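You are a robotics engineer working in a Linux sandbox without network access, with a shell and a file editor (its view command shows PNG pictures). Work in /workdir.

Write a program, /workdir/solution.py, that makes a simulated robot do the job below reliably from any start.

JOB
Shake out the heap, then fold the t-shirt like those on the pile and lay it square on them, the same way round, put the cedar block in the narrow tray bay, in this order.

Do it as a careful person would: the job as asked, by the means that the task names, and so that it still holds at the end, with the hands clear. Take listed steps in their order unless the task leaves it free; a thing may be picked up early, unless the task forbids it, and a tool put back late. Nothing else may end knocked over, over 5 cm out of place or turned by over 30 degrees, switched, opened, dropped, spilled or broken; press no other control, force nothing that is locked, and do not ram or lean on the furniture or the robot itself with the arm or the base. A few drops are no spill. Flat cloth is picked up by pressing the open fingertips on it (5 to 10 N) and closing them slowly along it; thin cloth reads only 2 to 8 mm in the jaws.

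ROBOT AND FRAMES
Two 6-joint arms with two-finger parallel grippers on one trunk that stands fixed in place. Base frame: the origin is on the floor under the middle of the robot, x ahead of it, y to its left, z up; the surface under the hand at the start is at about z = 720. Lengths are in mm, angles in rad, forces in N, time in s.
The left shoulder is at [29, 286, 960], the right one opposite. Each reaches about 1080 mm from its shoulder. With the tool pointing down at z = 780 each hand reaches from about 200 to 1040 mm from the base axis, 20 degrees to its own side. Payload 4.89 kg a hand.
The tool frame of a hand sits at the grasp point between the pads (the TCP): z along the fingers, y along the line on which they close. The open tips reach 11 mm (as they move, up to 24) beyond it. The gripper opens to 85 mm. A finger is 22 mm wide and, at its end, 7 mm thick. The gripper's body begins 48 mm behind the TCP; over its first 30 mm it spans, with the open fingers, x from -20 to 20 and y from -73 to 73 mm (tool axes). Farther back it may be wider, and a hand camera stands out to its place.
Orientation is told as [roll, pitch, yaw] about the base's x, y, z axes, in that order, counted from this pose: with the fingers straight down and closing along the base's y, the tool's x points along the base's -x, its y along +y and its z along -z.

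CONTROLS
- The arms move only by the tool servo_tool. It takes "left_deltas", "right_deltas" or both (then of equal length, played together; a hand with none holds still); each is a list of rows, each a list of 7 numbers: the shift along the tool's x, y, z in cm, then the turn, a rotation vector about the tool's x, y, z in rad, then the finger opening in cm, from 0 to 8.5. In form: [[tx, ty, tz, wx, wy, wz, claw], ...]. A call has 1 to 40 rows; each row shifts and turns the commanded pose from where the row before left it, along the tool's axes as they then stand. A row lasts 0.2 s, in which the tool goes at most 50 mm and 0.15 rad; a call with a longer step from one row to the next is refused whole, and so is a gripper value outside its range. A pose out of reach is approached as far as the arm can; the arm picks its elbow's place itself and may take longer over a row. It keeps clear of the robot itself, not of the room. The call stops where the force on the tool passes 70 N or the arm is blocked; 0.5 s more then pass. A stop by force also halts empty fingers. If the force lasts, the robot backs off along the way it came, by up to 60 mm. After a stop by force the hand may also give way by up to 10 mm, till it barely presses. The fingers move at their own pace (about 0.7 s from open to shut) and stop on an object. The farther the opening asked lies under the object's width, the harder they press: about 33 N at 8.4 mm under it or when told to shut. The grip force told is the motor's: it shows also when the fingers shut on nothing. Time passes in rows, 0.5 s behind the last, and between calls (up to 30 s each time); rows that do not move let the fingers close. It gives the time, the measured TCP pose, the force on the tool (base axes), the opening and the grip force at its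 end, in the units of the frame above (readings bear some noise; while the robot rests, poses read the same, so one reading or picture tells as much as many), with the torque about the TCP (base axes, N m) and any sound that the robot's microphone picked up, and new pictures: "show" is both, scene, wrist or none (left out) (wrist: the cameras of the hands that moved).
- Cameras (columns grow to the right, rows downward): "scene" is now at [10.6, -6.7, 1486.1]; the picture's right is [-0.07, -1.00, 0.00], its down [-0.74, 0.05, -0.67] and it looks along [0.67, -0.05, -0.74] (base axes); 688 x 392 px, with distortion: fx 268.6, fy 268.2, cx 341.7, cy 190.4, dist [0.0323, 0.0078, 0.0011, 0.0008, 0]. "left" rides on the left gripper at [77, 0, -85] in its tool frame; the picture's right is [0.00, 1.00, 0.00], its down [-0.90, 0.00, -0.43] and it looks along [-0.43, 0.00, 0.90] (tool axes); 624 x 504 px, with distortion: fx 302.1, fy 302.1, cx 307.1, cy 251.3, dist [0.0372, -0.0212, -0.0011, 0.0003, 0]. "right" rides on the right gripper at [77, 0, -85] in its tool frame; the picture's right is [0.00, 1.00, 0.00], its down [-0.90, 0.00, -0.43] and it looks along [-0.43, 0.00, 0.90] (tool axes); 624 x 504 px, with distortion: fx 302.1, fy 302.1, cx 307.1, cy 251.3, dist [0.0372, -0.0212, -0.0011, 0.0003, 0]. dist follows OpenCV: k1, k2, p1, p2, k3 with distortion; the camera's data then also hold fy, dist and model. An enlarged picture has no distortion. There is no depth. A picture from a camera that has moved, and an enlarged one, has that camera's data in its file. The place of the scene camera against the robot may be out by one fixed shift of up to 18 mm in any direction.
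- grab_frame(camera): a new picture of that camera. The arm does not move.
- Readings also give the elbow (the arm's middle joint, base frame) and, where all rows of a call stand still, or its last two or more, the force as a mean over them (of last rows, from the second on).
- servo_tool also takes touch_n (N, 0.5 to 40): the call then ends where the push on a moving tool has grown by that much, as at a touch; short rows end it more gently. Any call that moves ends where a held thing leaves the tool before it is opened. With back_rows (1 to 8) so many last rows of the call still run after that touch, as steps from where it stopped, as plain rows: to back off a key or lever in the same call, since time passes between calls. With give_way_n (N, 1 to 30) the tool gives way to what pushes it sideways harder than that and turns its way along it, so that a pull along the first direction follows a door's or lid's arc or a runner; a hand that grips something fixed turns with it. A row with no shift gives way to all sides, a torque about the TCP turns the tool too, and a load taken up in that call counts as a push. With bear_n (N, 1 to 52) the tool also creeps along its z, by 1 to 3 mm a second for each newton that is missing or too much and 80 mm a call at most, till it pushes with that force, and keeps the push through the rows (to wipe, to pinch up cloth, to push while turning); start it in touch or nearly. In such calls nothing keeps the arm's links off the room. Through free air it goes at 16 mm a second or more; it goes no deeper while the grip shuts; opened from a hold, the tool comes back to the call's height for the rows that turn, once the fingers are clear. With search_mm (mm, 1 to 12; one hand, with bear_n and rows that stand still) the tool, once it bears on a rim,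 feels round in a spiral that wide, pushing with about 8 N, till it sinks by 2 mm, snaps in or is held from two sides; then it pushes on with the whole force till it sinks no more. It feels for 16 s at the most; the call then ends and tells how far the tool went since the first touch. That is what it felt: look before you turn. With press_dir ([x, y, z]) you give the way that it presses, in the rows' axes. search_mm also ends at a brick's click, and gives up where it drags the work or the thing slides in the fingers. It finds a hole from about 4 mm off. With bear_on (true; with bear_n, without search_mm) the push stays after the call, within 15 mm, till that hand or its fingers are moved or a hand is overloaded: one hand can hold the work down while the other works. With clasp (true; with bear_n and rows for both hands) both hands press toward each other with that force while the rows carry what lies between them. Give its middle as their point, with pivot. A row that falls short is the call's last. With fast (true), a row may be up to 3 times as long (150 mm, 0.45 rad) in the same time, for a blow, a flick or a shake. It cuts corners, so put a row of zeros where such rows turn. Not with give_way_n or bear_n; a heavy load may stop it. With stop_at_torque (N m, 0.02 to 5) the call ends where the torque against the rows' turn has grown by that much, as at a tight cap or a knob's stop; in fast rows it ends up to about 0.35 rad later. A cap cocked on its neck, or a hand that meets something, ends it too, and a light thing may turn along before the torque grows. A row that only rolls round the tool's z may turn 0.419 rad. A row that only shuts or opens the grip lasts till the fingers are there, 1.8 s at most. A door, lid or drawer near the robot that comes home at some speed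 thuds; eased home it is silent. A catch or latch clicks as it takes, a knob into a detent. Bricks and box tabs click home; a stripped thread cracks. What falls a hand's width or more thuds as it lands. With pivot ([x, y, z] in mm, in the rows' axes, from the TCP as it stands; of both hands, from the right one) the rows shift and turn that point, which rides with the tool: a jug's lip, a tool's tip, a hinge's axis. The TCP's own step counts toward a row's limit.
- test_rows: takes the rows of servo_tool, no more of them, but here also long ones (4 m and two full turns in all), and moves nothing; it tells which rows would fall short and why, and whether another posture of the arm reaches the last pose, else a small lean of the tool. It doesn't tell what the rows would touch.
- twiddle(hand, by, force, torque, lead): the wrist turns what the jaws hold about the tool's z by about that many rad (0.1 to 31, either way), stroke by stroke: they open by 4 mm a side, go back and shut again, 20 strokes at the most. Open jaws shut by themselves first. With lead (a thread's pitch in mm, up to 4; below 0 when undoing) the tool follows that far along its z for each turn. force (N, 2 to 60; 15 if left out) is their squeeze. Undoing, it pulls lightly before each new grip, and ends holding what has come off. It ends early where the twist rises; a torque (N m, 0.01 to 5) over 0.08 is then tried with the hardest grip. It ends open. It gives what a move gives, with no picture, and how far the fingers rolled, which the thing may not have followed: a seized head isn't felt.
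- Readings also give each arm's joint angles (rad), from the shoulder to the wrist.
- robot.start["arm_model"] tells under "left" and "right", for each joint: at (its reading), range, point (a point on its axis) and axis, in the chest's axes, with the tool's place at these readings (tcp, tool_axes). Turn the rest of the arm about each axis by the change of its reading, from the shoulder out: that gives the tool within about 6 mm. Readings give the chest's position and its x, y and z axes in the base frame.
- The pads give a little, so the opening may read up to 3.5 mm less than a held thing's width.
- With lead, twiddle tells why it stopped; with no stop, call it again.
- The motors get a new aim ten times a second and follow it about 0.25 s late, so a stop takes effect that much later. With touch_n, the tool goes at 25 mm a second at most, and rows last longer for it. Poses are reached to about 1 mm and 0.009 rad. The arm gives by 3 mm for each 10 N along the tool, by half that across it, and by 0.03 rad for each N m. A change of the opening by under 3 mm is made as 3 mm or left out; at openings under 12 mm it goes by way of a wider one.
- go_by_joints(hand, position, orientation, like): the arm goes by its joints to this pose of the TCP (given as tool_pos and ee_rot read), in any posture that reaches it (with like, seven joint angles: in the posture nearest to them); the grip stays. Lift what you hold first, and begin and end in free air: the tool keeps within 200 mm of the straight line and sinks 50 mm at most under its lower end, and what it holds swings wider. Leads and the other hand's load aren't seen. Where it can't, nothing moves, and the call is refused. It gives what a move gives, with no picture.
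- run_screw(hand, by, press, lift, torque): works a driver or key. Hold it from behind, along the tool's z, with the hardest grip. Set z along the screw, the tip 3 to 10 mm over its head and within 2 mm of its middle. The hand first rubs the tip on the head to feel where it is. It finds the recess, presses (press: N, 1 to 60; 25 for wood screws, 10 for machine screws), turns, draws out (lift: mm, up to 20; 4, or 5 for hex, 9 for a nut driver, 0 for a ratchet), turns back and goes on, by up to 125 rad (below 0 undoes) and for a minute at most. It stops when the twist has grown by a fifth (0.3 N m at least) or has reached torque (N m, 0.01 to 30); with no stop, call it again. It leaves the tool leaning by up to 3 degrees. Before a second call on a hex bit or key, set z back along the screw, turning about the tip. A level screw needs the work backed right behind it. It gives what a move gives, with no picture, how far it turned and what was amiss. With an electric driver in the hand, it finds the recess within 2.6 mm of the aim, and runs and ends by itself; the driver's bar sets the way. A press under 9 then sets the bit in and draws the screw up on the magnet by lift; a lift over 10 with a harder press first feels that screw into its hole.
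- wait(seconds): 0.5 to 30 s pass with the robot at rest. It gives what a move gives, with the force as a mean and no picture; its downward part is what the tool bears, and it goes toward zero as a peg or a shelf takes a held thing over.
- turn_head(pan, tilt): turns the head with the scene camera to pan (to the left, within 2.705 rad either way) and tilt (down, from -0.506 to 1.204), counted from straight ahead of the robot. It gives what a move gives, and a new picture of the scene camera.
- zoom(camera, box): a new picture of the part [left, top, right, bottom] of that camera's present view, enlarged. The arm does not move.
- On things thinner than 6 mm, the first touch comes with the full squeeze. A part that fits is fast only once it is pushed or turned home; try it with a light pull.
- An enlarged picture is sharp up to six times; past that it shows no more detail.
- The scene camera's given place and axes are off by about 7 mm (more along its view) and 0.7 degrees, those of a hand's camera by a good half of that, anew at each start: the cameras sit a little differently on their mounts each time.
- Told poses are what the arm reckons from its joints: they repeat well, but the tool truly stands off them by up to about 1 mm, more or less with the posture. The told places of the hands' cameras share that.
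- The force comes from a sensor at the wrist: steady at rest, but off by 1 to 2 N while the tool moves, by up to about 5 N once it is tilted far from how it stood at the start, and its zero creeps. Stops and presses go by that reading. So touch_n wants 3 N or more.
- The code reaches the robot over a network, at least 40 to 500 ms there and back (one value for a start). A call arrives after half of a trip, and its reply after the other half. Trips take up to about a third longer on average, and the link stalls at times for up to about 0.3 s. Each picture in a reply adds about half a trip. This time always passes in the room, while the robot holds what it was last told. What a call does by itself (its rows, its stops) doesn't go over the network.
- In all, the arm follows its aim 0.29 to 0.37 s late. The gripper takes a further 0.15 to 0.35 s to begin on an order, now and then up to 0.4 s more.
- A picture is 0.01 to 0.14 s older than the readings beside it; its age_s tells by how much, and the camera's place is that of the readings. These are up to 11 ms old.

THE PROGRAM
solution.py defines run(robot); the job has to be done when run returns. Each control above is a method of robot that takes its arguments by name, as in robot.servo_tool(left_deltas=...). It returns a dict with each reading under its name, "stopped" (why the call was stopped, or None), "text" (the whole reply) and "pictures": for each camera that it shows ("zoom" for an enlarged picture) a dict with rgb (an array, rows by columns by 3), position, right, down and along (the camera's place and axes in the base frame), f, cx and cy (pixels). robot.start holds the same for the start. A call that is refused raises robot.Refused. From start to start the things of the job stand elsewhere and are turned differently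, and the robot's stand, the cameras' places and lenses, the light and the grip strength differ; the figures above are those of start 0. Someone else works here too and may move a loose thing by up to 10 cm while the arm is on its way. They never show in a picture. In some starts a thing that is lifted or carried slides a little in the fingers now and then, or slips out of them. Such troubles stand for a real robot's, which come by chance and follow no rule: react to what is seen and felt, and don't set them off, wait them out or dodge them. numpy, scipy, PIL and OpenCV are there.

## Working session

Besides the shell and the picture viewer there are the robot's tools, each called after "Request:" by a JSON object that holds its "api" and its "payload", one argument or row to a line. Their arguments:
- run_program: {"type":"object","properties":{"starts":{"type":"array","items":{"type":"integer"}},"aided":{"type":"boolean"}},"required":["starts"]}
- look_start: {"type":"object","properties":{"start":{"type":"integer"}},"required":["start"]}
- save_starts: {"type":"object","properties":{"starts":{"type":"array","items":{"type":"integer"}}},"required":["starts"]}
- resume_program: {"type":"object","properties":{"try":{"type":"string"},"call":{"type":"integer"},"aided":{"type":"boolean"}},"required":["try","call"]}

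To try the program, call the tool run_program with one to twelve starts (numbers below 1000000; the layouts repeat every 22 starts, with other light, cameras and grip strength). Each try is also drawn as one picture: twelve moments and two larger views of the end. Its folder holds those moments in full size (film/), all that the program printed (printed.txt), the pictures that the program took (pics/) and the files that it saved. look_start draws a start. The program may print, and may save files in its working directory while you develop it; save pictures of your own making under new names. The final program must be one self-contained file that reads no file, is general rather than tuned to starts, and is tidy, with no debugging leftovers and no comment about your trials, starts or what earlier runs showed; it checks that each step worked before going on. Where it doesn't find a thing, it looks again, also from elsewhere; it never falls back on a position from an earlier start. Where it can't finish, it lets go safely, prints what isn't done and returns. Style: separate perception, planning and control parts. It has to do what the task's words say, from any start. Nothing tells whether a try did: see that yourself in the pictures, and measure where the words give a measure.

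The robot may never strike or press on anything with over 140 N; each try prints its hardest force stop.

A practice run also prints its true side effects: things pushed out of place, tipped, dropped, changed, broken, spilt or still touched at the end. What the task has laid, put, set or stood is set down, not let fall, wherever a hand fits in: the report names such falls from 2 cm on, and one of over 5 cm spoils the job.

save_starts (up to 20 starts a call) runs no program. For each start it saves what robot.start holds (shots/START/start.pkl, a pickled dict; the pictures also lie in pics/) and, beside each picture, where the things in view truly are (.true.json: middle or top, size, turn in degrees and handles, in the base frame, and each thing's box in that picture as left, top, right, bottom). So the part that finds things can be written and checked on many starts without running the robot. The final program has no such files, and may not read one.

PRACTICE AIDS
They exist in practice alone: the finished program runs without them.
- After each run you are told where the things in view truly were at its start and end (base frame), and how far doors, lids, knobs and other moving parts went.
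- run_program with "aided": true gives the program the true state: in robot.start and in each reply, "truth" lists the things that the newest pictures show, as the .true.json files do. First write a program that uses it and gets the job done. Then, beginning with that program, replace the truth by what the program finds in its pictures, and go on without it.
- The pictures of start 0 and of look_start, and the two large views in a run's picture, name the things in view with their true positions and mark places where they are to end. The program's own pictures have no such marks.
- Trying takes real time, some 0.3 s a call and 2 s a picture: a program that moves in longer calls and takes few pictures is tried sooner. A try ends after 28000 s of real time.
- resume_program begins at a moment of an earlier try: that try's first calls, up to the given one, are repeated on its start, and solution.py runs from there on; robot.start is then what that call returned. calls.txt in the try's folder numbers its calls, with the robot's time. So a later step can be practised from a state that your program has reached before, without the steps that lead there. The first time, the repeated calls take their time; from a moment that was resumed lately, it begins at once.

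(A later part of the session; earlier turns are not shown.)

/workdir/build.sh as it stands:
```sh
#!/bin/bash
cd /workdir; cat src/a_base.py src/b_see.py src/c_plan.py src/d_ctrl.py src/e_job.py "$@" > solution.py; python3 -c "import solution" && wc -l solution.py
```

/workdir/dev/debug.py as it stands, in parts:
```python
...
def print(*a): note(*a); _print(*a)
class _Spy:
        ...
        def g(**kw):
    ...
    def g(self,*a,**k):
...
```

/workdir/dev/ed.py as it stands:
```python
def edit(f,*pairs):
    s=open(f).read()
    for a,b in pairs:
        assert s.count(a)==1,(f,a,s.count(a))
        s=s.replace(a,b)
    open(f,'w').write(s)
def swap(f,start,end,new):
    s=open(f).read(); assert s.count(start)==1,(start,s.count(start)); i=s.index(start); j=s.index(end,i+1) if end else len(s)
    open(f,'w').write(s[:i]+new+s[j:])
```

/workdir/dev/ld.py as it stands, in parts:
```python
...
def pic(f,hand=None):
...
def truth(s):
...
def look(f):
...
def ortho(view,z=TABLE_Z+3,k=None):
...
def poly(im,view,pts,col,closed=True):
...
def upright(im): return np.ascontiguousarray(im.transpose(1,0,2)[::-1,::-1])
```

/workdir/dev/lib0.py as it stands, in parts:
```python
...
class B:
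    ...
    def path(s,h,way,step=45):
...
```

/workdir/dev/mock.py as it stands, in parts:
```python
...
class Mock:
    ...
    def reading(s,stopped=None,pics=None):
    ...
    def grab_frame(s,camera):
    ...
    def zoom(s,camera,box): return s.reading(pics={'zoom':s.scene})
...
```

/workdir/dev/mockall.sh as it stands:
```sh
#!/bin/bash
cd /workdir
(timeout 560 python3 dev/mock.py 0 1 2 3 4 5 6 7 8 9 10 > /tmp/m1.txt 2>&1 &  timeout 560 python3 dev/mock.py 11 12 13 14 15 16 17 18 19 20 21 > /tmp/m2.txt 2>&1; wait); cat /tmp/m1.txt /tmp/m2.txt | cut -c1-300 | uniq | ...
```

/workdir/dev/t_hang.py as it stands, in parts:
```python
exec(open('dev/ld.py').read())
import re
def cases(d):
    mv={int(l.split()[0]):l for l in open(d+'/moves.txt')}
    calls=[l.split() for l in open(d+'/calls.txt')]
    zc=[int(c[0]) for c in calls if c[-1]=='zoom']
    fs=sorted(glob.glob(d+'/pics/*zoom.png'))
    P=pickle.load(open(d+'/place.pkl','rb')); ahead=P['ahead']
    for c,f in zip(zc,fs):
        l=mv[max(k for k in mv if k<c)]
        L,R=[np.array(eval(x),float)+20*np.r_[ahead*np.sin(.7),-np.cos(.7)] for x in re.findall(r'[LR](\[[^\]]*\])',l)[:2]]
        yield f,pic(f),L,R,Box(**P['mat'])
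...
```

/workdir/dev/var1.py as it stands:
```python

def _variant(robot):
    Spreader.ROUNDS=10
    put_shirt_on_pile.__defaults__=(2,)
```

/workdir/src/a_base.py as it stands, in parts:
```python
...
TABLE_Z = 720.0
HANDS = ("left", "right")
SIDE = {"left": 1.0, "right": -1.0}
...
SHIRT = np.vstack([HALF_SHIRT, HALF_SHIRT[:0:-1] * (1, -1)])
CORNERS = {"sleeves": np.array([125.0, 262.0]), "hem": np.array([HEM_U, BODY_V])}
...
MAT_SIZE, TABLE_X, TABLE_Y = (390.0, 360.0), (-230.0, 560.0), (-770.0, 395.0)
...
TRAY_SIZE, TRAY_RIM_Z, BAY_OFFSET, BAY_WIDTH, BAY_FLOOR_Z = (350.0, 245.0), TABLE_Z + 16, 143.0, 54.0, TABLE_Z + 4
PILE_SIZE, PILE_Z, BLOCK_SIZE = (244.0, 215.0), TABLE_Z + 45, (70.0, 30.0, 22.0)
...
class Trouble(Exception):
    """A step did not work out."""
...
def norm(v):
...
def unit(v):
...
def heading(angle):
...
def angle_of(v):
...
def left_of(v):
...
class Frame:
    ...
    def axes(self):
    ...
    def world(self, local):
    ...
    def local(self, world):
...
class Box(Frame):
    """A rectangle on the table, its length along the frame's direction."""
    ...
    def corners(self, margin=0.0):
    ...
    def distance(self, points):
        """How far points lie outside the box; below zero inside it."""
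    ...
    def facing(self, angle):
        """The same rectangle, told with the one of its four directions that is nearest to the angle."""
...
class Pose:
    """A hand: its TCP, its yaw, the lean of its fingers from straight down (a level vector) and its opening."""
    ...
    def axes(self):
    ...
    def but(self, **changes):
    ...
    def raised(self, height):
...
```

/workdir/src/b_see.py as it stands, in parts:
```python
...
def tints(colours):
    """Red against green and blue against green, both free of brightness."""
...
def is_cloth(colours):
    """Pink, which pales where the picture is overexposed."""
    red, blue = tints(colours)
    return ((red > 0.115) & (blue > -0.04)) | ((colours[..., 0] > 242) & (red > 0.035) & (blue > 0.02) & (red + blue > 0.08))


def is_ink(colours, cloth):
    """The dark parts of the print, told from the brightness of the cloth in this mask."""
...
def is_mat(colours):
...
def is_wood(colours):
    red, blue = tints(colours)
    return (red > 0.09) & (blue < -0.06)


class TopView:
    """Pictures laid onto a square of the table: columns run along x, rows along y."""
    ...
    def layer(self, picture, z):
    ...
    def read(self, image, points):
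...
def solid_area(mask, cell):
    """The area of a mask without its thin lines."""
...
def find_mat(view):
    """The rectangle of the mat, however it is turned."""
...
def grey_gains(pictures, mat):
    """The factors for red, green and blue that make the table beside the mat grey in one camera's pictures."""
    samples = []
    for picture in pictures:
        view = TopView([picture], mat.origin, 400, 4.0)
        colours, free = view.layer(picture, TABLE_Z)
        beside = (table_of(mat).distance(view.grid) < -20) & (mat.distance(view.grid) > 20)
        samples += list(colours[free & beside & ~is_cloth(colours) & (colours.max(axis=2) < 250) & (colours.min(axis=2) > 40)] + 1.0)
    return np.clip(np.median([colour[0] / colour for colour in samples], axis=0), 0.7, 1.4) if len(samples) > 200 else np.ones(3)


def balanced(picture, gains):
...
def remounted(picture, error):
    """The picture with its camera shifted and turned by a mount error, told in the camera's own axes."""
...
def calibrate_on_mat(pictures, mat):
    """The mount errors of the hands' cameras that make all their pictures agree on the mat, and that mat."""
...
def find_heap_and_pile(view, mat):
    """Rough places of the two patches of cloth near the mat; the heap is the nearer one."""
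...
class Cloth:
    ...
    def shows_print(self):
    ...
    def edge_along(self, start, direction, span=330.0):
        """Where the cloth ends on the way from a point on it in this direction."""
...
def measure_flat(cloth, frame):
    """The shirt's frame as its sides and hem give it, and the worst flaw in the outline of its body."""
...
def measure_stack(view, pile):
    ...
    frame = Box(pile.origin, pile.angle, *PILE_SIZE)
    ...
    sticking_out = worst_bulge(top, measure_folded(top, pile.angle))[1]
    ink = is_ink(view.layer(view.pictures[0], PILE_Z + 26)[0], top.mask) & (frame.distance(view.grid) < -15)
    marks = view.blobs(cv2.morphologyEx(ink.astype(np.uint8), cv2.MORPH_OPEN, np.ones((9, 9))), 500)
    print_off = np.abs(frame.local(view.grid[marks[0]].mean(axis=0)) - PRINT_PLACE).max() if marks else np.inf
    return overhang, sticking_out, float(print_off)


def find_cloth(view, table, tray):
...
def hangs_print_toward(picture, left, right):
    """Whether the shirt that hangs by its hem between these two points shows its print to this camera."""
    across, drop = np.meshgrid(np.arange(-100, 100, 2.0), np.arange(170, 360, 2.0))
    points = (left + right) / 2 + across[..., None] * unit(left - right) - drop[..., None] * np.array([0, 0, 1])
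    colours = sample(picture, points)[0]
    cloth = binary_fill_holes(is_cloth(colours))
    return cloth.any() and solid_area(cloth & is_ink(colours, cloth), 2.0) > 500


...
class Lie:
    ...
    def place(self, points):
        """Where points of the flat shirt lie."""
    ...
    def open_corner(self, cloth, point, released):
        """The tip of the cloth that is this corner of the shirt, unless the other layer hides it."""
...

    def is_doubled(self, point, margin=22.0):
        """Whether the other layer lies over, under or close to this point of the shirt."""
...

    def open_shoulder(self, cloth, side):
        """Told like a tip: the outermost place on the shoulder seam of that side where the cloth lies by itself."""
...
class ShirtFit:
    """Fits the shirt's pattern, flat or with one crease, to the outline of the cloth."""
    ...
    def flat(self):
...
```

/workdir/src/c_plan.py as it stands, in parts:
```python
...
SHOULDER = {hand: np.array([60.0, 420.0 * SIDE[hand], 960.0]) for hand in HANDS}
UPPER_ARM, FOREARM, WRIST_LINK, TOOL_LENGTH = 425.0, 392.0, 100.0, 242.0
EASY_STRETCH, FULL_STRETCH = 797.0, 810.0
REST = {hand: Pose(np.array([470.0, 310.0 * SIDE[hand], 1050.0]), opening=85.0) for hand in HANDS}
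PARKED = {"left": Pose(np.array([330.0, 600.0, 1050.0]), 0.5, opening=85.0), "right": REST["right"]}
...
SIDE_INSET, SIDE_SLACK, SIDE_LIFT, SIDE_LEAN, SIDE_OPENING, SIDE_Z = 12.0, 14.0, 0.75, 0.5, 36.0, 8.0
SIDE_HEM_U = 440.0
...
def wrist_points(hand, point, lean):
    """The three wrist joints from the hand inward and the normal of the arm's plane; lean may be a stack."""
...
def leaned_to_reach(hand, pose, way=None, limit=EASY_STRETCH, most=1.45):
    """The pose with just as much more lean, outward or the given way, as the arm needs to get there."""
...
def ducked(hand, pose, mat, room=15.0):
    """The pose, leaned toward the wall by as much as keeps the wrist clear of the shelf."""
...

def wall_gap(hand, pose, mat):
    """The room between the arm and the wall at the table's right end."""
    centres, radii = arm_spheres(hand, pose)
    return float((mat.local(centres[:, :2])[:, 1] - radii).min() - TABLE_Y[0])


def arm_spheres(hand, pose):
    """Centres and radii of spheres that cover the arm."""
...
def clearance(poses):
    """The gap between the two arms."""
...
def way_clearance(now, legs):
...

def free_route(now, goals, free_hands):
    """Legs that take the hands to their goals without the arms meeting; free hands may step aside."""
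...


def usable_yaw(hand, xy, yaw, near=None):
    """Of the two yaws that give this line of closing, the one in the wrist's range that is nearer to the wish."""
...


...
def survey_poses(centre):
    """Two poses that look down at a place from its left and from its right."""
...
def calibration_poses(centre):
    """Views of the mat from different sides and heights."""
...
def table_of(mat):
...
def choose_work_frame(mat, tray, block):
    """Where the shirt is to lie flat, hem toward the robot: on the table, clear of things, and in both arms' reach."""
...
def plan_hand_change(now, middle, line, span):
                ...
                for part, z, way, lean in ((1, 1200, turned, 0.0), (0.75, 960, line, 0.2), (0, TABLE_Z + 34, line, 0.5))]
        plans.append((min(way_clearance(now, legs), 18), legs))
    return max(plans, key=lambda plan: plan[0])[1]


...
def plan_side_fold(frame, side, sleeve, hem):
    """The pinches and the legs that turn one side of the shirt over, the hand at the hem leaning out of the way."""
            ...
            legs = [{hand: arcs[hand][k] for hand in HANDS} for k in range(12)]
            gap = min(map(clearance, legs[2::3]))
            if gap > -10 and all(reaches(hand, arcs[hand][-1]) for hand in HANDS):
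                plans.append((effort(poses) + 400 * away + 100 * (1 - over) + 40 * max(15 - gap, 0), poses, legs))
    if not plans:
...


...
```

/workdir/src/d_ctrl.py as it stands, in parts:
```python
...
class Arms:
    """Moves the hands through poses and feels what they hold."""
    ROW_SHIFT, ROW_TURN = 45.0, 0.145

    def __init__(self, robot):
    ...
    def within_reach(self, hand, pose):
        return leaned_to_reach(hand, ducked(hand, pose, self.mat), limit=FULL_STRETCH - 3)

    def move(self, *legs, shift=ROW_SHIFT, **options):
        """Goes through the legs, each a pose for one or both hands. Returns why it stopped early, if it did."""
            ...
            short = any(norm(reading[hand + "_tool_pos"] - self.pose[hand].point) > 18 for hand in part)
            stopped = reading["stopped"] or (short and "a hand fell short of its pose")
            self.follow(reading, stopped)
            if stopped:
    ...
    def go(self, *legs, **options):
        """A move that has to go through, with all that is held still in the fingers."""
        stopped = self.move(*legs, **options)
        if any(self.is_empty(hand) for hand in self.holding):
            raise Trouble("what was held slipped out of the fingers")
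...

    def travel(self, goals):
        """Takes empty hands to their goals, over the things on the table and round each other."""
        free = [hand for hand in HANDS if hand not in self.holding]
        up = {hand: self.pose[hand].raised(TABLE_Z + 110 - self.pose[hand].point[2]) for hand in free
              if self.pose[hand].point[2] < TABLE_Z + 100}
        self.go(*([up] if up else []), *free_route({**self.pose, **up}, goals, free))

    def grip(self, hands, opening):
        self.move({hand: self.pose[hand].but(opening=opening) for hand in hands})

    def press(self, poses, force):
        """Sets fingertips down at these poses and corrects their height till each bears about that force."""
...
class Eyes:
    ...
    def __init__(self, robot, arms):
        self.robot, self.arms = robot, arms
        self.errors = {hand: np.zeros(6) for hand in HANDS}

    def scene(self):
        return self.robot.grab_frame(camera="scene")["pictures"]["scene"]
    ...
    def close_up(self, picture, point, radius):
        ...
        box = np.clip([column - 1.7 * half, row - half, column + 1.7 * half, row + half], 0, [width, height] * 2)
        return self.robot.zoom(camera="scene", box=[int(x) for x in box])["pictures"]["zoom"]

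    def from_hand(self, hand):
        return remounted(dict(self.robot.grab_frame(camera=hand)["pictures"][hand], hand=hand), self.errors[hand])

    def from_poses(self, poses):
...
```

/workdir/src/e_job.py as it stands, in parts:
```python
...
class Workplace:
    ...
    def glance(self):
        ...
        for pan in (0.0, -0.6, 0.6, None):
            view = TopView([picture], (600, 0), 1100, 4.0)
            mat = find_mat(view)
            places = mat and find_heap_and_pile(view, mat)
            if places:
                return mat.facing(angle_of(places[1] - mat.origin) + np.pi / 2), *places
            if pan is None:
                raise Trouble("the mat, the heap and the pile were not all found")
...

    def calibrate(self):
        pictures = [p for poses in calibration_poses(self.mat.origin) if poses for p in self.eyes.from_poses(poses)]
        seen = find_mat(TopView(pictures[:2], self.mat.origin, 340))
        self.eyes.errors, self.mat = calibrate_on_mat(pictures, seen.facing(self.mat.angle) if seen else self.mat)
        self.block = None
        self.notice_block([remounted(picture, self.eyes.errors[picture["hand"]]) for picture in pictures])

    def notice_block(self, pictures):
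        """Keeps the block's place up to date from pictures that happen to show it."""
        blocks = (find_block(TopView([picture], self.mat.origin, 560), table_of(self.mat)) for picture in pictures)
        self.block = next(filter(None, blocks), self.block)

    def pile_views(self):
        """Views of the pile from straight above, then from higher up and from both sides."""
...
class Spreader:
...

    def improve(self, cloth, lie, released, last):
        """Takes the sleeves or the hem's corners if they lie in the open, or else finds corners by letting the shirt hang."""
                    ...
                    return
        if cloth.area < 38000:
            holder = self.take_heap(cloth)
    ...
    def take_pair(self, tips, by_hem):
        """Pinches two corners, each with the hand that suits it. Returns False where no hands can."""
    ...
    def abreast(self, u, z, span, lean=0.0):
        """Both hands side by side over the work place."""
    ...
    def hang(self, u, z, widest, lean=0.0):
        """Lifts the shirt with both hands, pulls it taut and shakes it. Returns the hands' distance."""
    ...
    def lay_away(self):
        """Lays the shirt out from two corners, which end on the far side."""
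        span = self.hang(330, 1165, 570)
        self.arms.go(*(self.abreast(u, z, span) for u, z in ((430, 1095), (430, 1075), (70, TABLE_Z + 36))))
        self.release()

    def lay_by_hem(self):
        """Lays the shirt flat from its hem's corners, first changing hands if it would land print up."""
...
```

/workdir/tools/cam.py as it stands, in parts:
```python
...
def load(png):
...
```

View /workdir/v/l.png

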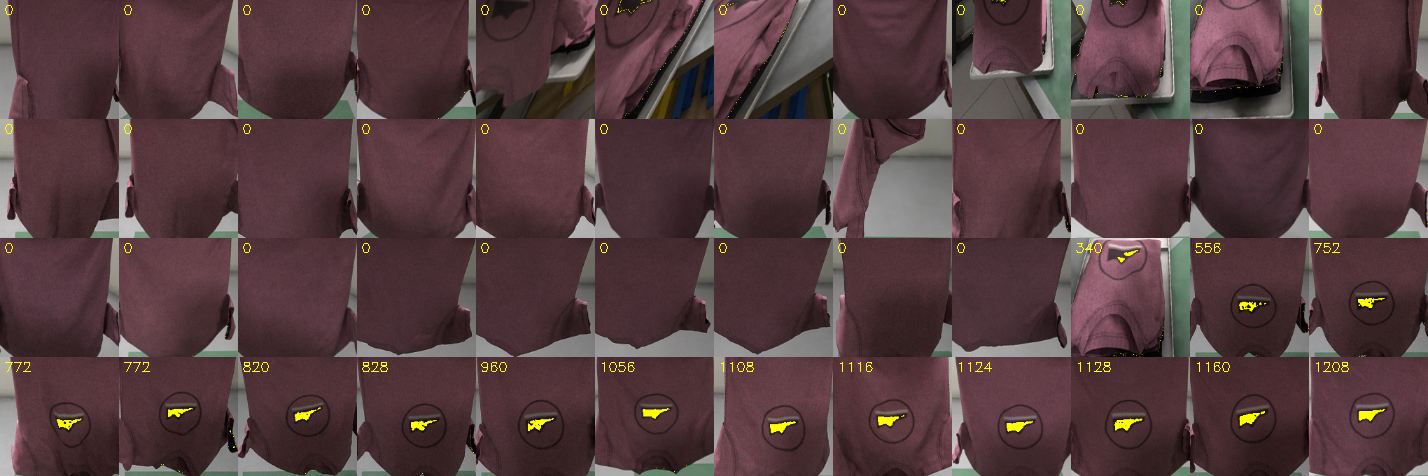

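```bash
cd /workdir && cat > /tmp/e.py <<'E'
import sys; sys.path.insert(0,'dev')
from ed import *
edit('src/b_see.py',
('''    return ((red > 0.115) & (blue > -0.04)) | (''','''    return ((red > 0.115) & (blue > -0.025)) | ('''),
('''    return (red > 0.09) & (blue < -0.06)
''','''    return (red > 0.09) & (blue < -0.035)
'''),
('''        beside = (table_of(mat).distance(view.grid) < -20) & (mat.distance(view.grid) > 20)
        samples += list(colours[free & beside & ~is_cloth(colours) & (colours.max(axis=2) < 250) & (colours.min(axis=2) > 40)] + 1.0)
    return np.clip(np.median([colour[0] / colour for colour in samples], axis=0), 0.7, 1.4) if len(samples) > 200 else np.ones(3)
''','''        bare = free & (np.abs(mat.distance(view.grid) - 45) < 30) & ~is_cloth(colours) & ~is_mat(colours)
        samples.append(colours[bare & (colours.max(axis=2) < 250) & (colours.min(axis=2) > 40)].astype(float))
    samples = np.vstack(samples)
    return np.clip(np.median(samples[:, :1] / samples, axis=0), 0.7, 1.4) if len(samples) > 200 else np.ones(3)
'''),
('''        view = TopView([picture], mat.origin, 400, 4.0)
        colours, free''','''        view = TopView([picture], mat.origin, 360, 4.0)
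        colours, free'''),
('''    across, drop = np.meshgrid(np.arange(-100, 100, 2.0), np.arange(170, 360, 2.0))''',
 '''    across, drop = np.meshgrid(np.arange(-170, 170, 2.0), np.arange(80, 420, 2.0))'''),
('''    cloth = binary_fill_holes(is_cloth(colours))
    return cloth.any() and solid_area(cloth & is_ink(colours, cloth), 2.0) > 500
''','''    cloth, red = binary_fill_holes(is_cloth(colours)), tints(colours)[0]
    return cloth.any() and solid_area(cloth & is_ink(colours, cloth) & (red < 0.6 * np.median(red[cloth])), 2.0) > 200
'''),
('''    ink = is_ink(view.layer(view.pictures[0], PILE_Z + 26)[0], top.mask) & (frame.distance(view.grid) < -15)
''','''    ink = is_ink(view.layer(view.pictures[0], PILE_Z + 26)[0], top.mask)
    ink &= (frame.distance(view.grid) < -15) & (frame.local(view.grid)[..., 0] < 40)
'''))
edit('src/d_ctrl.py',
('''        self.errors = {hand: np.zeros(6) for hand in HANDS}
''','''        self.errors = {hand: np.zeros(6) for hand in HANDS}
        self.gains = {camera: np.ones(3) for camera in (*HANDS, "scene")}
'''),
('''        return self.robot.zoom(camera="scene", box=[int(x) for x in box])["pictures"]["zoom"]

    def from_hand(self, hand):
        return remounted(dict(self.robot.grab_frame(camera=hand)["pictures"][hand], hand=hand), self.errors[hand])
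''','''        return balanced(self.robot.zoom(camera="scene", box=[int(x) for x in box])["pictures"]["zoom"], self.gains["scene"])

    def corrected(self, picture):
        return balanced(remounted(picture, self.errors[picture["hand"]]), self.gains[picture["hand"]])

    def from_hand(self, hand):
        return self.corrected(dict(self.robot.grab_frame(camera=hand)["pictures"][hand], hand=hand))
'''),
('''        return leaned_to_reach(hand, ducked(hand, pose, self.mat), limit=FULL_STRETCH - 3)
''','''        return leaned_to_reach(hand, ducked(hand, off_body(hand, pose), self.mat), limit=FULL_STRETCH - 3)
'''),
('''            stopped = reading["stopped"] or (short and "a hand fell short of its pose")
''','''            stopped = reading["stopped"] or (short and self.FELL_SHORT)
'''),
('''    ROW_SHIFT, ROW_TURN = 45.0, 0.145
''','''    ROW_SHIFT, ROW_TURN, FELL_SHORT = 45.0, 0.145, "a hand fell short of its pose"
'''),
('''        stopped = self.move(*legs, **options)
        if any(self.is_empty''','''        self.check(self.move(*legs, **options))

    def check(self, stopped):
        if any(self.is_empty'''))
swap('src/d_ctrl.py','    def travel(self, goals):','    def grip(','''    def travel(self, goals):
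        """Takes empty hands to their goals, over the things on the table and round each other."""
        free = [hand for hand in HANDS if hand not in self.holding]
        stopped = self.move(*free_route(self.pose, goals, free))
        for hand in sorted(free, key=lambda h: -self.pose[h].point[0]):
            if stopped == self.FELL_SHORT:
                self.move(*way_out(hand, self.pose[hand]))
                stopped = self.move(*free_route(self.pose, goals, free))
        self.check(stopped)

''')
swap('src/c_plan.py','def free_route(','def usable_yaw(','''def lifted(pose):
    return pose.raised(TABLE_Z + 110 - pose.point[2]) if pose.point[2] < TABLE_Z + 100 else pose


def way_out(hand, pose):
    """Legs that take one empty hand up and back to its own side."""
    return [{hand: lifted(pose)}, {hand: REST[hand].but(opening=pose.opening)}]


def free_route(now, goals, free_hands):
    """Legs that take the hands to their goals without the arms meeting; free hands rise first and may step aside."""
    up = {hand: lifted(now[hand]) for hand in free_hands if lifted(now[hand]) is not now[hand]}
    rest = {hand: REST[hand].but(opening=now[hand].opening) for hand in free_hands}
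    one_by_one = [{hand: pose} for hand, pose in goals.items()]
    ends = [[goals], [{**rest, **goals}], one_by_one, one_by_one[::-1]]
    starts = [[up], [up, rest]] + [way_out(hand, now[hand]) + [{h: up[h] for h in up if h != hand}] for hand in free_hands]
    routes = [[leg for leg in start + end if leg] for start in starts for end in ends]
    enough, gaps = min(SAFE_GAP, clearance(now) - 2, clearance({**now, **goals}) - 2), []
    for route in routes:
        gaps.append(way_clearance(now, route))
        if gaps[-1] > enough:
            break
    if max(gaps) < min(enough, -12):
        raise Trouble("the arms are in each other's way")
    return routes[int(np.argmax(gaps))]


''')
edit('src/c_plan.py',
('''EASY_STRETCH, FULL_STRETCH = 797.0, 810.0
''','''EASY_STRETCH, FULL_STRETCH, SAFE_GAP = 797.0, 810.0, 28.0
'''),
('''def wall_gap(hand, pose, mat):
    """The room between the arm and the wall at the table's right end."""
    centres, radii = arm_spheres(hand, pose)
    return float((mat.local(centres[:, :2])[:, 1] - radii).min() - TABLE_Y[0])
''','''def off_body(hand, pose, room=295.0):
    """The pose with as much less lean as keeps the wrist away from the arm's mount on the trunk."""
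    leans = np.linspace(1, 0, 41)[:, None] * pose.lean
    gaps = np.linalg.norm(wrist_points(hand, pose.point, leans)[0] - MOUNT[hand], axis=1)
    return pose.but(lean=leans[np.argmax(np.minimum(gaps, room))])
'''),
('''UPPER_ARM, FOREARM,''','''MOUNT = {hand: np.array([29.0, 286.0 * SIDE[hand], 960.0]) for hand in HANDS}
UPPER_ARM, FOREARM,'''),
('''            gap = min(map(clearance, legs[2::3]))
''','''            drawn_back = {hand: pose.but(point=pose.point - 35 * pose.axes[:, 2]) for hand, pose in legs[-1].items()}
            gap = min(map(clearance, legs[2::3] + [drawn_back]))
'''),
('''100 * (1 - over) + 40 * max(15 - gap, 0), poses''','''100 * (1 - over) + 40 * max(SAFE_GAP - gap, 0), poses'''),
('''min(way_clearance(now, legs), 18)''','''min(way_clearance(now, legs), SAFE_GAP)'''))
edit('src/e_job.py',
('''            view = TopView([picture], (600, 0), 1100, 4.0)
            mat = find_mat(view)
            places = mat and find_heap_and_pile(view, mat)
            if places:
                return mat.facing(angle_of(places[1] - mat.origin) + np.pi / 2), *places
''','''            mat = find_mat(TopView([picture], (600, 0), 1100, 4.0))
            if mat:
                gains = self.eyes.gains["scene"] = grey_gains([picture], mat)
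                places = find_heap_and_pile(TopView([balanced(picture, gains)], (600, 0), 1100, 4.0), mat)
                if places:
                    return mat.facing(angle_of(places[1] - mat.origin) + np.pi / 2), *places
'''))
swap('src/e_job.py','    def calibrate(self):','    def notice_block','''    def calibrate(self):
        """Finds the colour cast and the mount error of each hand's camera, and with them the mat's true place."""
        eyes = self.eyes
        raw = [picture for poses in calibration_poses(self.mat.origin) if poses for picture in eyes.from_poses(poses)]
        for hand in {picture["hand"] for picture in raw}:
            eyes.gains[hand] = grey_gains([picture for picture in raw if picture["hand"] == hand], self.mat)
        pictures = [eyes.corrected(picture) for picture in raw]
        seen = find_mat(TopView(pictures[:2], self.mat.origin, 340))
        eyes.errors, self.mat = calibrate_on_mat(pictures, seen.facing(self.mat.angle) if seen else self.mat)
        self.block = None
        self.notice_block([eyes.corrected(picture) for picture in raw])

''')
E
python3 /tmp/e.py; grep -n "wall_gap" src/*.py dev/*.py; cat > /tmp/t.py <<'E'
exec(open('dev/ld.py').read())
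e={h:Pose(**p) for h,p in pickle.load(open('/tmp/jam.pkl','rb')).items()}
now={'left':e['left'].but(point=np.array((871,136,777.)),opening=26),'right':e['right'].but(point=np.array((521,208,771.)),opening=26)}
t=time.time(); r=free_route(now,survey_poses(np.array([740,120.])),list(HANDS)); print(time.time()-t,[{h:p.point.round().tolist() for h,p in l.items()} for l in r],way_clearance(now,r),clearance(now))
r=look('runs/018_start23/look11.pkl'); cloth=find_cloth(r['view'],r['table'],r['tray'])
frame=measure_flat(cloth,ShirtFit(cloth).flat().frame)[0]
side=-1
out = side * left_of(heading(frame.angle))
edges = [cloth.edge_along(frame.world((u, 0)), out) for u in range(80, 171, 5)]
tip = max(edges, key=lambda xy: xy @ out - 0.25 * abs(frame.local(xy)[0] - 140))
sleeve = tip + (SIDE_INSET + 6) * unit(cloth.points[np.linalg.norm(cloth.points - tip, axis=1) < 40].mean(axis=0) - tip)
hem = cloth.edge_along(frame.world((SIDE_HEM_U, 0)), out) - SIDE_INSET * out
poses, legs = plan_side_fold(frame, side, sleeve, hem)
print(legs[-1]); print([round(clearance(l)) for l in [poses]+legs])
print(off_body('left',Pose(np.array([411,295,752.]),0,np.array([.8,0]))), off_body('left',Pose(np.array([500,295,752.]),0,np.array([.8,0]))))
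# white balance and calibration, old against new
for n in (27,24,25,23):
    d=f'runs/018_start{n}'; P=pickle.load(open(d+'/place.pkl','rb')); mat=Box(**P['mat'])
    fs=[f for f in sorted(glob.glob(d+'/pics/*.png')) if int(os.path.basename(f)[:3])>0][:6]; raw=[pic(f) for f in fs]
    G={h:grey_gains([p for p in raw if p['hand']==h],mat) for h in HANDS}
    err,m=calibrate_on_mat([balanced(p,G[p['hand']]) for p in raw],mat)
    s=pic(d+'/pics/000_scene.png'); sm=find_mat(TopView([s],(600,0),1100,4.0))
    print(n,{h:g.round(2) for h,g in G.items()},grey_gains([s],sm).round(2),m.origin.round(1),round(m.length),round(m.width),'old',mat.origin.round(1),round(mat.length),round(mat.width),[((err[h]-P['err'][h])*[1,1,1,500,500,500]).round(1).tolist() for h in HANDS])
E
python3 /tmp/t.py
```

```text
0.1634230613708496 [{'left': [871.0, 136.0, 830.0]}, {'left': [470.0, 310.0, 1050.0]}, {'right': [521.0, 208.0, 830.0]}, {'left': [727.0, 244.0, 1160.0], 'right': [753.0, -4.0, 1160.0]}] 22.866216572972633 20.693102242239803
{'left': Pose(point=array([873.27986785, 151.28618717, 747.74560764]), yaw=np.float64(-0.1621771459135529), lean=array([0.08073358, 0.49343904]), opening=0.0), 'right': Pose(point=array([538.00975458, 217.61934435, 747.74560764]), yaw=np.float64(-0.16217714591355303), lean=array([0.08073358, 0.49343904]), opening=0.0)}
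[28, 32, 36, 41, 47, 52, 58, 62, 62, 63, 64, 66, 68]
Pose(point=array([411., 295., 752.]), yaw=0, lean=array([0.36, 0.  ]), opening=0.0) Pose(point=array([500., 295., 752.]), yaw=0, lean=array([0.8, 0. ]), opening=0.0)
27 {'left': array([1.  , 0.98, 0.98]), 'right': array([1.  , 0.88, 0.83])} [1.   1.   1.03] [635.2  97.4] 397 367 old [635.4  97.6] 397 367 [[0.4, -0.5, -0.1, -0.4, -0.5, 0.6], [-0.3, 0.0, 0.3, 0.2, 0.2, -0.2]]
24 {'left': array([1.  , 1.07, 1.09]), 'right': array([1.  , 1.1 , 1.15])} [1.   1.02 1.06] [785.2 148.9] 396 366 old [783.3 153. ] 382 348 [[1.3, -0.1, -12.5, -4.5, -1.7, 1.8], [-1.3, 5.5, -0.9, 4.2, -1.5, -0.1]]
25 {'left': array([1.  , 1.04, 1.11]), 'right': array([1.  , 1.01, 1.02])} [1.   1.06 1.08] [786.5 147.1] 398 367 old [786.1 146.6] 396 365 [[0.2, 0.9, 0.8, 1.0, -0.0, -0.3], [-0.0, -1.5, -1.0, -1.4, -0.0, 0.6]]
23 {'left': array([1.  , 1.02, 1.02]), 'right': array([1.  , 1.01, 1.04])} [1.   1.02 1.03] [698.1  57.8] 396 366 old [697.9  58.3] 396 366 [[-1.4, 2.7, 0.2, 2.4, 0.8, 2.1], [1.5, 0.1, 0.4, 0.9, -1.6, 0.8]]
```

```bash
cd /workdir && cat dev/seq.py; grep -h work runs/018_start{24,25,26,29,30,42}/log.txt | sed 's/.*mat/mat/'; python3 dev/seq.py 6 400 250 018_25:10,11,12,13,14,15 018_30:7,8,9,10,11,12 018_24:5,6,7,8 018_28:8,9
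```

```text
# usage: seq.py cols radius scale run_start:n,n ...   looks with fits and pinches drawn
exec(open('dev/ld.py').read())
import re
ims=[];labs=[]; R=float(sys.argv[2]); px=float(sys.argv[3])
for a in sys.argv[4:]:
    d,ks=a.split(':'); D=f'runs/{d.replace("_","_start")}'; log=open(D+'/log.txt').read()
    for k in map(int,ks.split(',')):
        r=look(f'{D}/look{k:02d}.pkl'); c=find_cloth(r['view'],r['table'],r['tray'])
        v=TopView(r['pics'],c.centre if c else r['centre'],R,2*R/px); im=ortho(v,k=0 if len(r['pics'])==1 else None)
        def dot(q,col,rad=3,t=1): cv2.circle(im,tuple(((np.array(q[:2])-v.corner)/v.cell).astype(int).tolist()),rad,col,t)
        part=log.split(f'look{k} ')[1].split('  look')[0]
        for x,y in re.findall(r'\[(-?[\d.]+), (-?[\d.]+)\], [\d.]+\)',part.split('pinch')[1].split('\n')[0] if 'pinch' in part else ''): dot((float(x),float(y)),(0,255,0),6)
        t=r['truth']
        if t and 'own_corners' in t:
            for i,q in enumerate(t['own_corners']): dot(q,(255,0,0) if i<2 else (0,200,255),3,-1)
            dot(t['neck'],(255,255,255),3,-1)
        ims.append(upright(im)); labs.append(f"{d}:{k} a{c and round(c.area/1000)}")
mont(ims,'v/l.png',int(sys.argv[1]),1.0,labs)
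mat [783. 153.] 382 348 work [1044.   23.] 3.14
mat [786. 147.] 396 365 work [1031.  152.] 3.14
mat [661.  24.] 393 363 work [962. 102.] 3.14
mat [687.  50.] 396 366 work [977.  40.] 3.14
mat [736.  99.] 397 366 work [1011.   74.] 3.14
mat [686.  49.] 396 366 work [976.  24.] 3.14
```

View /workdir/v/l.png

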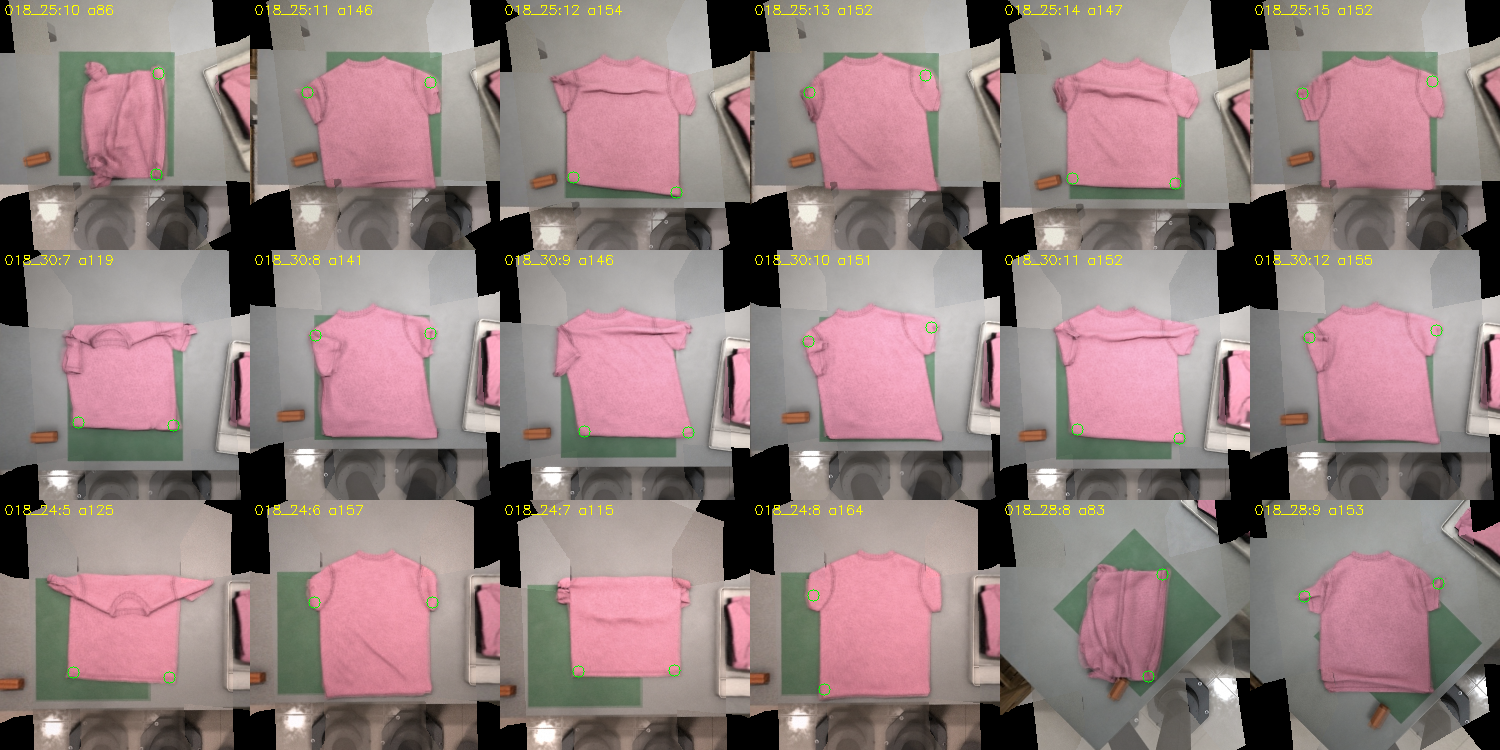

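```bash
cd /workdir && cat > /tmp/e.py <<'E'
import sys; sys.path.insert(0,'dev')
from ed import *
edit('src/b_see.py',
('''    def is_doubled(self, point''','''    def flanks(self, cloth):
        """Told like tips: the two edges of the flat shirt low on its sleeves, from where it hangs short and even."""
        outs = [side * left_of(heading(self.frame.angle)) for side in (1, -1)]
        return [(cloth.edge_along(self.frame.world((160, 0)), out), -out, 0.5) for out in outs]

    def is_doubled(self, point'''))
swap('src/e_job.py','    def improve(self','        if cloth.area < 38000','''    def open_pairs(self, cloth, lie, released, last):
        """The pairs of places that the hands could take, best first, each with the part of the shirt that it is."""
        if lie.misfit > (0.25 if lie.crease else 0.7 if last == "hem" else 0.45) or (last == "hem" and self.hem_lays % 3 == 0):
            return []
        sleeves, hem = ([lie.open_corner(cloth, CORNERS[part] * (1, side), released) for side in (1, -1)]
                        for part in ("sleeves", "hem"))
        pairs = [("sleeves", sleeves if lie.crease else lie.flanks(cloth)), ("hem", hem)]
        if last == "sleeves" or (not lie.crease and cloth.shows_print()):
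            pairs.reverse()
        pairs.append(("sleeves", [tip or lie.open_shoulder(cloth, side) for tip, side in zip(sleeves, (1, -1))]))
        return [(part, tips) for part, tips in pairs if all(tips)]

    def improve(self, cloth, lie, released, last):
        """Takes the sleeves or the hem's corners if they lie in the open, or else finds corners by letting the shirt hang."""
        for part, tips in self.open_pairs(cloth, lie, released, last):
            if self.take_pair(tips, by_hem=part == "hem"):
                self.lay_by_hem() if part == "hem" else self.lay_away()
                self.laid_by = part
                return
''')
edit('src/e_job.py',
('''        span = self.hang(330, 1165, 570)
        self.arms.go(*(self.abreast(u, z, span) for u, z in ((430, 1095), (430, 1075), (70, TABLE_Z + 36))))
''','''        span = self.hang(330, 1195, 570)
        self.arms.go(*(self.abreast(u, z, span) for u, z in ((485, 1195), (430, 1075), (70, TABLE_Z + 36))))
'''))
E
python3 /tmp/e.py; cat dev/mockhooks.py | head -60; dev/mockall.sh
```

```text
def after_trail(s,hand,aside,z):
    w=SIDE[hand]*s.place.across; f=Frame(s.place.work.world((270,0)),angle_of(w))
    setc(f.world([(-150,40),(-100,90),(100,80),(250,0),(100,-80),(-120,-70),(-90,0)]))
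def after_pair(s):
    L=Lie(Frame(s.place.work.world((-45,0)),s.place.work.angle),Frame(np.array([125.,0]),np.pi)); setc(*L.layers())
def after_toward(s,span):
    m=np.mean(s.released,axis=0); M.frame=Frame(m+455*s.place.ahead,s.place.work.angle); setc(M.frame.world(SHIRT)); M.sides=[]
def before_change(s,span):
    f=Frame(choose_changing_place(s.place.work,s.place.table,s.place.tray,span)-15*s.place.across,angle_of(s.place.across)); setc(f.world(rectangle((0,260),(-168,168))))
def after_slide(s,frame,spots,shift): M.frame=Frame(M.frame.origin+shift,M.frame.angle); setc(M.frame.world(SHIRT))
def after_side(s,cloth,frame,side):
    M.sides.append(side)
    setc(*Lie(M.frame,Frame(np.array([230.,side*108]),side*np.pi/2)).layers()) if len(M.sides)%2 else setc(M.frame.world(rectangle((-10,462),(-108,108))))
def after_across(s,cloth,strip):
    top=np.mean([s.arms.pose[h].xy for h in HANDS],axis=0); setc(Frame(top,strip.angle).world(rectangle((-220,22),(-108,108))))
hook(Workplace,'calibrate',after=lambda s:print('   cal',[np.abs((s.eyes.errors[h]-M.err[h])*[1,1,1,500,500,500]).max().round(1) for h in HANDS],(s.mat.origin-M.mat.origin).round(1)) if len(sys.argv)<5 else 0)
for n in('look_at_pile','look_at_cloth'): hook(Workplace,n)
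for n in('take_heap','take_tip','take_tail','take_pair','put_down'): hook(Spreader,n)
hook(Spreader,'trail',after=after_trail); hook(Spreader,'lay_away',lambda s:setattr(M,'taut',490),after_pair); hook(Spreader,'lay_by_hem',lambda s:setattr(M,'taut',312))
hook(Spreader,'lay_toward_robot',after=after_toward); hook(Spreader,'change_hands',before_change)
hook(Folder,'slide',after=after_slide); hook(Folder,'fold_side',after=after_side); hook(Folder,'fold_across',after=after_across)

hook(Stacker,'slide_tray'); hook(Stacker,'return_tray')
def before_lay(s,packet):
    pr,legs=plan_lay(packet_pinches(packet),s.place.pile,packet.length)
    print('   packet',packet.origin.round(),round(np.degrees(packet.angle)),'pile',s.place.pile.origin.round(),round(np.degrees(wrap(s.place.pile.angle-np.pi))),'price',round(pr) if legs else pr,legs and [(round(float(distance_from(h,legs[-1][h].xy))),round(float(-leaned_to_reach(h,legs[-1][h]).lean@-heading(s.place.pile.angle)),2)) for h in HANDS])
hook(Stacker,'lay',before_lay,lambda s,*a:setc())
hook(TrayTrip,'plan')
for n in('find','carry_to_bay','pass_on'): hook(BlockMover,n)
hook(BlockMover,'take',lambda s,h,b:GRAB.add(h))
   packet [789.  18.] 0 pile [ 540. -286.] 14 price 0 [(826, 0.4), (607, 0.4)]
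0 t=308 cpu=12 last ['find'] 37 {'slide_tray:overhang': 81.61} blk [-143.   -0.] tray [-0. -0.]
   packet [762. 117.] -6 pile [ 691. -148.] -4 price 0 [(891, 0.0), (754, 0.0)]
1 t=303 cpu=11 last ['find'] 37 {'lay_away:r tray': 6.6, 'slide_tray:overhang': 107.62} blk [-144.   -0.] tray [ 0. -1.]
   packet [793.  23.] 0 pile [ 650. -313.] 27 price 57 [(894, 0.1), (725, 0.1)]
2 t=327 cpu=12 last ['find'] 40 {'slide_tray:overhang': 99.81} blk [-143.   -0.] tray [-0. -0.]
   packet [734. 149.] 0 pile [ 670. -178.] 20 price 0 [(837, 0.4), (764, 0.4)]
3 t=334 cpu=13 last ['find'] 42 {'slide_tray:overhang': 67.05} blk [-142.    0.] tray [0. 0.]
   packet [764.  86.] 0 pile [ 646. -173.] -2 price 0 [(864, 0.1), (708, 0.1)]
4 t=305 cpu=13 last ['find'] 37 {'slide_tray:overhang': 99.61} blk [-144.   -1.] tray [-1. -1.]
   packet [774.  57.] 0 pile [ 524. -247.] 14 price 0 [(787, 0.4), (597, 0.4)]
5 t=307 cpu=13 last ['find'] 37 {'slide_tray:overhang': 44.17} blk [-143.   -0.] tray [-1.  0.]
   packet [783.  98.] -11 pile [ 719. -166.] -10 price 0 [(937, -0.13), (766, 0.0)]
6 t=308 cpu=10 last ['find'] 37 {'slide_tray:overhang': 99.93} blk [-143.   -1.] tray [ 1. -1.]
   packet [781.  40.] 0 pile [ 565. -227.] 1 price 0 [(830, 0.3), (623, 0.3)]
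7 t=312 cpu=13 last ['find'] 37 {} blk [-144.    0.] tray [-1. -1.]
   packet [772.  74.] 0 pile [ 631. -269.] 29 price 0 [(846, 0.4), (714, 0.4)]
8 t=328 cpu=13 last ['find'] 40 {'slide_tray:overhang': 60.19} blk [-142.   -0.] tray [-0.  0.]
   packet [760.  74.] 6 pile [ 593. -232.] 14 price 0 [(826, 0.4), (667, 0.4)]
9 t=321 cpu=12 last ['find'] 40 {'slide_tray:overhang': 63.05} blk [-143.    0.] tray [-0. -0.]
   packet [773.  60.] 0 pile [ 602. -200.] -1 price 0 [(844, 0.2), (661, 0.2)]
10 t=318 cpu=12 last ['find'] 40 {'slide_tray:overhang': 52.59} blk [-142.    0.] tray [-1. -0.]
   packet [759.  88.] 0 pile [ 647. -193.] 6 price 0 [(860, 0.2), (718, 0.2)]
11 t=304 cpu=12 last ['find'] 37 {'slide_tray:overhang': 115.5} blk [-144.   -2.] tray [ 1. -1.]
   packet [741. 125.] 0 pile [ 547. -166.] 6 price 0 [(767, 0.4), (627, 0.4)]
12 t=322 cpu=14 last ['find'] 40 {} blk [-143.    0.] tray [-1. -1.]
   packet [777.  68.] 0 pile [ 653. -200.] 2 price 0 [(877, 0.1), (716, 0.1)]
13 t=318 cpu=13 last ['find'] 37 {'slide_tray:overhang': 125.31} blk [-144.   -0.] tray [ 0. -2.]
   packet [784.  34.] 0 pile [ 594. -270.] 13 price 0 [(855, 0.3), (661, 0.3)]
14 t=319 cpu=12 last ['find'] 40 {'slide_tray:overhang': 85.85} blk [-143.   -0.] tray [-0. -0.]
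   packet [784.  40.] 0 pile [ 685. -235.] 4 price 0 [(920, -0.05), (745, 0.0)]
15 t=306 cpu=13 last ['find'] 37 {'slide_tray:overhang': 112.39} blk [-142.   40.] tray [-0.  0.]
   packet [766.  80.] 0 pile [ 601. -185.] 0 price 0 [(831, 0.3), (664, 0.3)]
16 t=318 cpu=13 last ['find'] 40 {} blk [-143.    0.] tray [-0. -0.]
   packet [781.  53.] 0 pile [ 541. -238.] 10 price 0 [(800, 0.4), (612, 0.4)]
17 t=318 cpu=12 last ['find'] 37 {'slide_tray:overhang': 45.84} blk [-143.    0.] tray [-0. -0.]
   packet [742. 126.] 0 pile [ 682. -233.] 34 price 0 [(850, 0.4), (774, 0.4)]
18 t=341 cpu=14 last ['find'] 42 {'slide_tray:overhang': 73.93} blk [-142.    0.] tray [ 0. -0.]
   packet [771.  67.] 0 pile [ 649. -290.] 40 price 150 [(850, 0.4), (734, 0.4)]
19 t=319 cpu=13 last ['find'] 40 {'slide_tray:overhang': 89.38, 'lay:r wall': 1.4} blk [-143.    0.] tray [ 0. -0.]
   packet [789.  18.] 0 pile [ 563. -310.] 43 price 150 [(798, 0.4), (645, 0.4)]
20 t=322 cpu=12 last ['find'] 37 {'slide_tray:overhang': 79.98} blk [-144.   -0.] tray [-0. -0.]
this attempt at the shirt ends: a side of the shirt is out of reach
not done: the shirt is not on the pile, and the block is not in the bay
21 t=502 cpu=12 last ['return_tr'] 70 {'trail:l reach': 887.54, 'change_hands:arms': 16.74, 'lay_by_hem:arms': 46.31, 'lay_toward_robot:arms': 6.39} blk [-250.  782.] tray [0. 0.]
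```

```bash
cd /workdir && cat > /tmp/t.py <<'E'
exec(open('dev/ld.py').read())
def layout(n):
    st=pickle.load(open(f'shots/{n}/start.pkl','rb')); T=truth(n)
    v=TopView([st['pictures']['scene']],(600,0),1000,4.0)
    mat=find_mat(v); hp=find_heap_and_pile(v,mat); m=mat.facing(angle_of(hp[1]-mat.origin)+np.pi/2); mat=Box(m.origin,m.angle,390,360)
    bay=T['narrow tray bay']; a=np.radians(bay['yaw']+90); tray=Box(np.array(bay['top'][:2])+143*heading(a),a,*TRAY_SIZE)
    b=T['cedar block']; blk=Box(np.array(b['centre'][:2]),np.radians(b['yaw']),70,30)
    return st,mat,tray,blk,T
if __name__=='__main__':
    st,mat,tray,blk,T=layout(21); print(mat,tray,blk,T['pink t-shirt']['centre'])
    w=choose_work_frame(mat,tray,blk); print(w)
    v=TopView([st['pictures']['scene']],(500,100),900,2.0); im=ortho(v)
    poly(im,v,table_of(mat).corners(),(0,255,255)); poly(im,v,w.world(SHIRT),(255,255,255)); poly(im,v,tray.corners(),(0,255,0)); poly(im,v,blk.corners(),(0,0,255))
    for h in HANDS:
        for R in (20,880): poly(im,v,SHOULDER[h][:2]+R*np.array([heading(a) for a in np.arange(0,6.28,.05)]),(255,128,0))
    cv2.imwrite('v/l.png',upright(im))
E
cp /tmp/t.py dev/t_layout.py; python3 /tmp/t.py
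```

```text
Box(origin=array([ 658.41796875, -378.2137146 ]), angle=np.float64(-0.7754974625709155), length=390, width=360) Box(origin=array([ 280.99281592, -783.13187249]), angle=np.float64(-0.8901179185171081), length=350.0, width=245.0) Box(origin=array([731., -97.]), angle=np.float64(-2.0420352248333655), length=70, width=30) [592.0, -673.0, 755.0]
Frame(origin=array([ 958.06192994, -146.76347614]), angle=np.float64(3.641592653589795))
```

View /workdir/v/l.png

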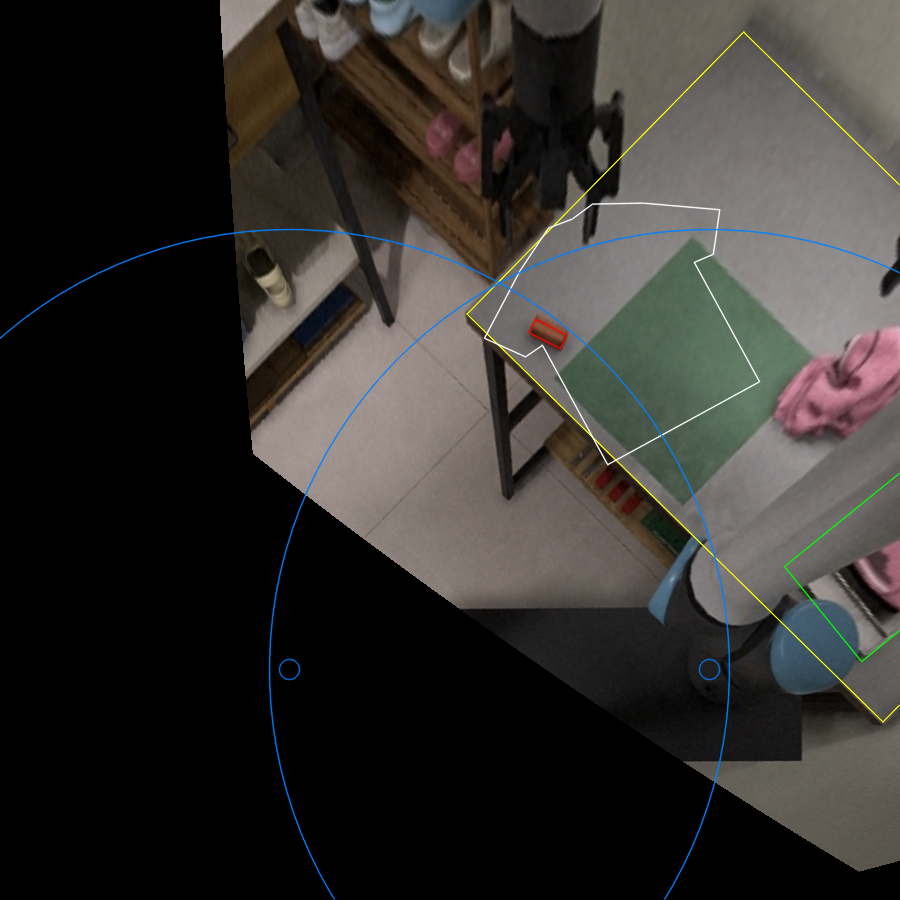

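```bash
cd /workdir && ./build.sh dev/debug.py dev/var1.py && python3 -c "import ast;ast.parse(open('solution.py').read())"
```

```text
1978 solution.py
```

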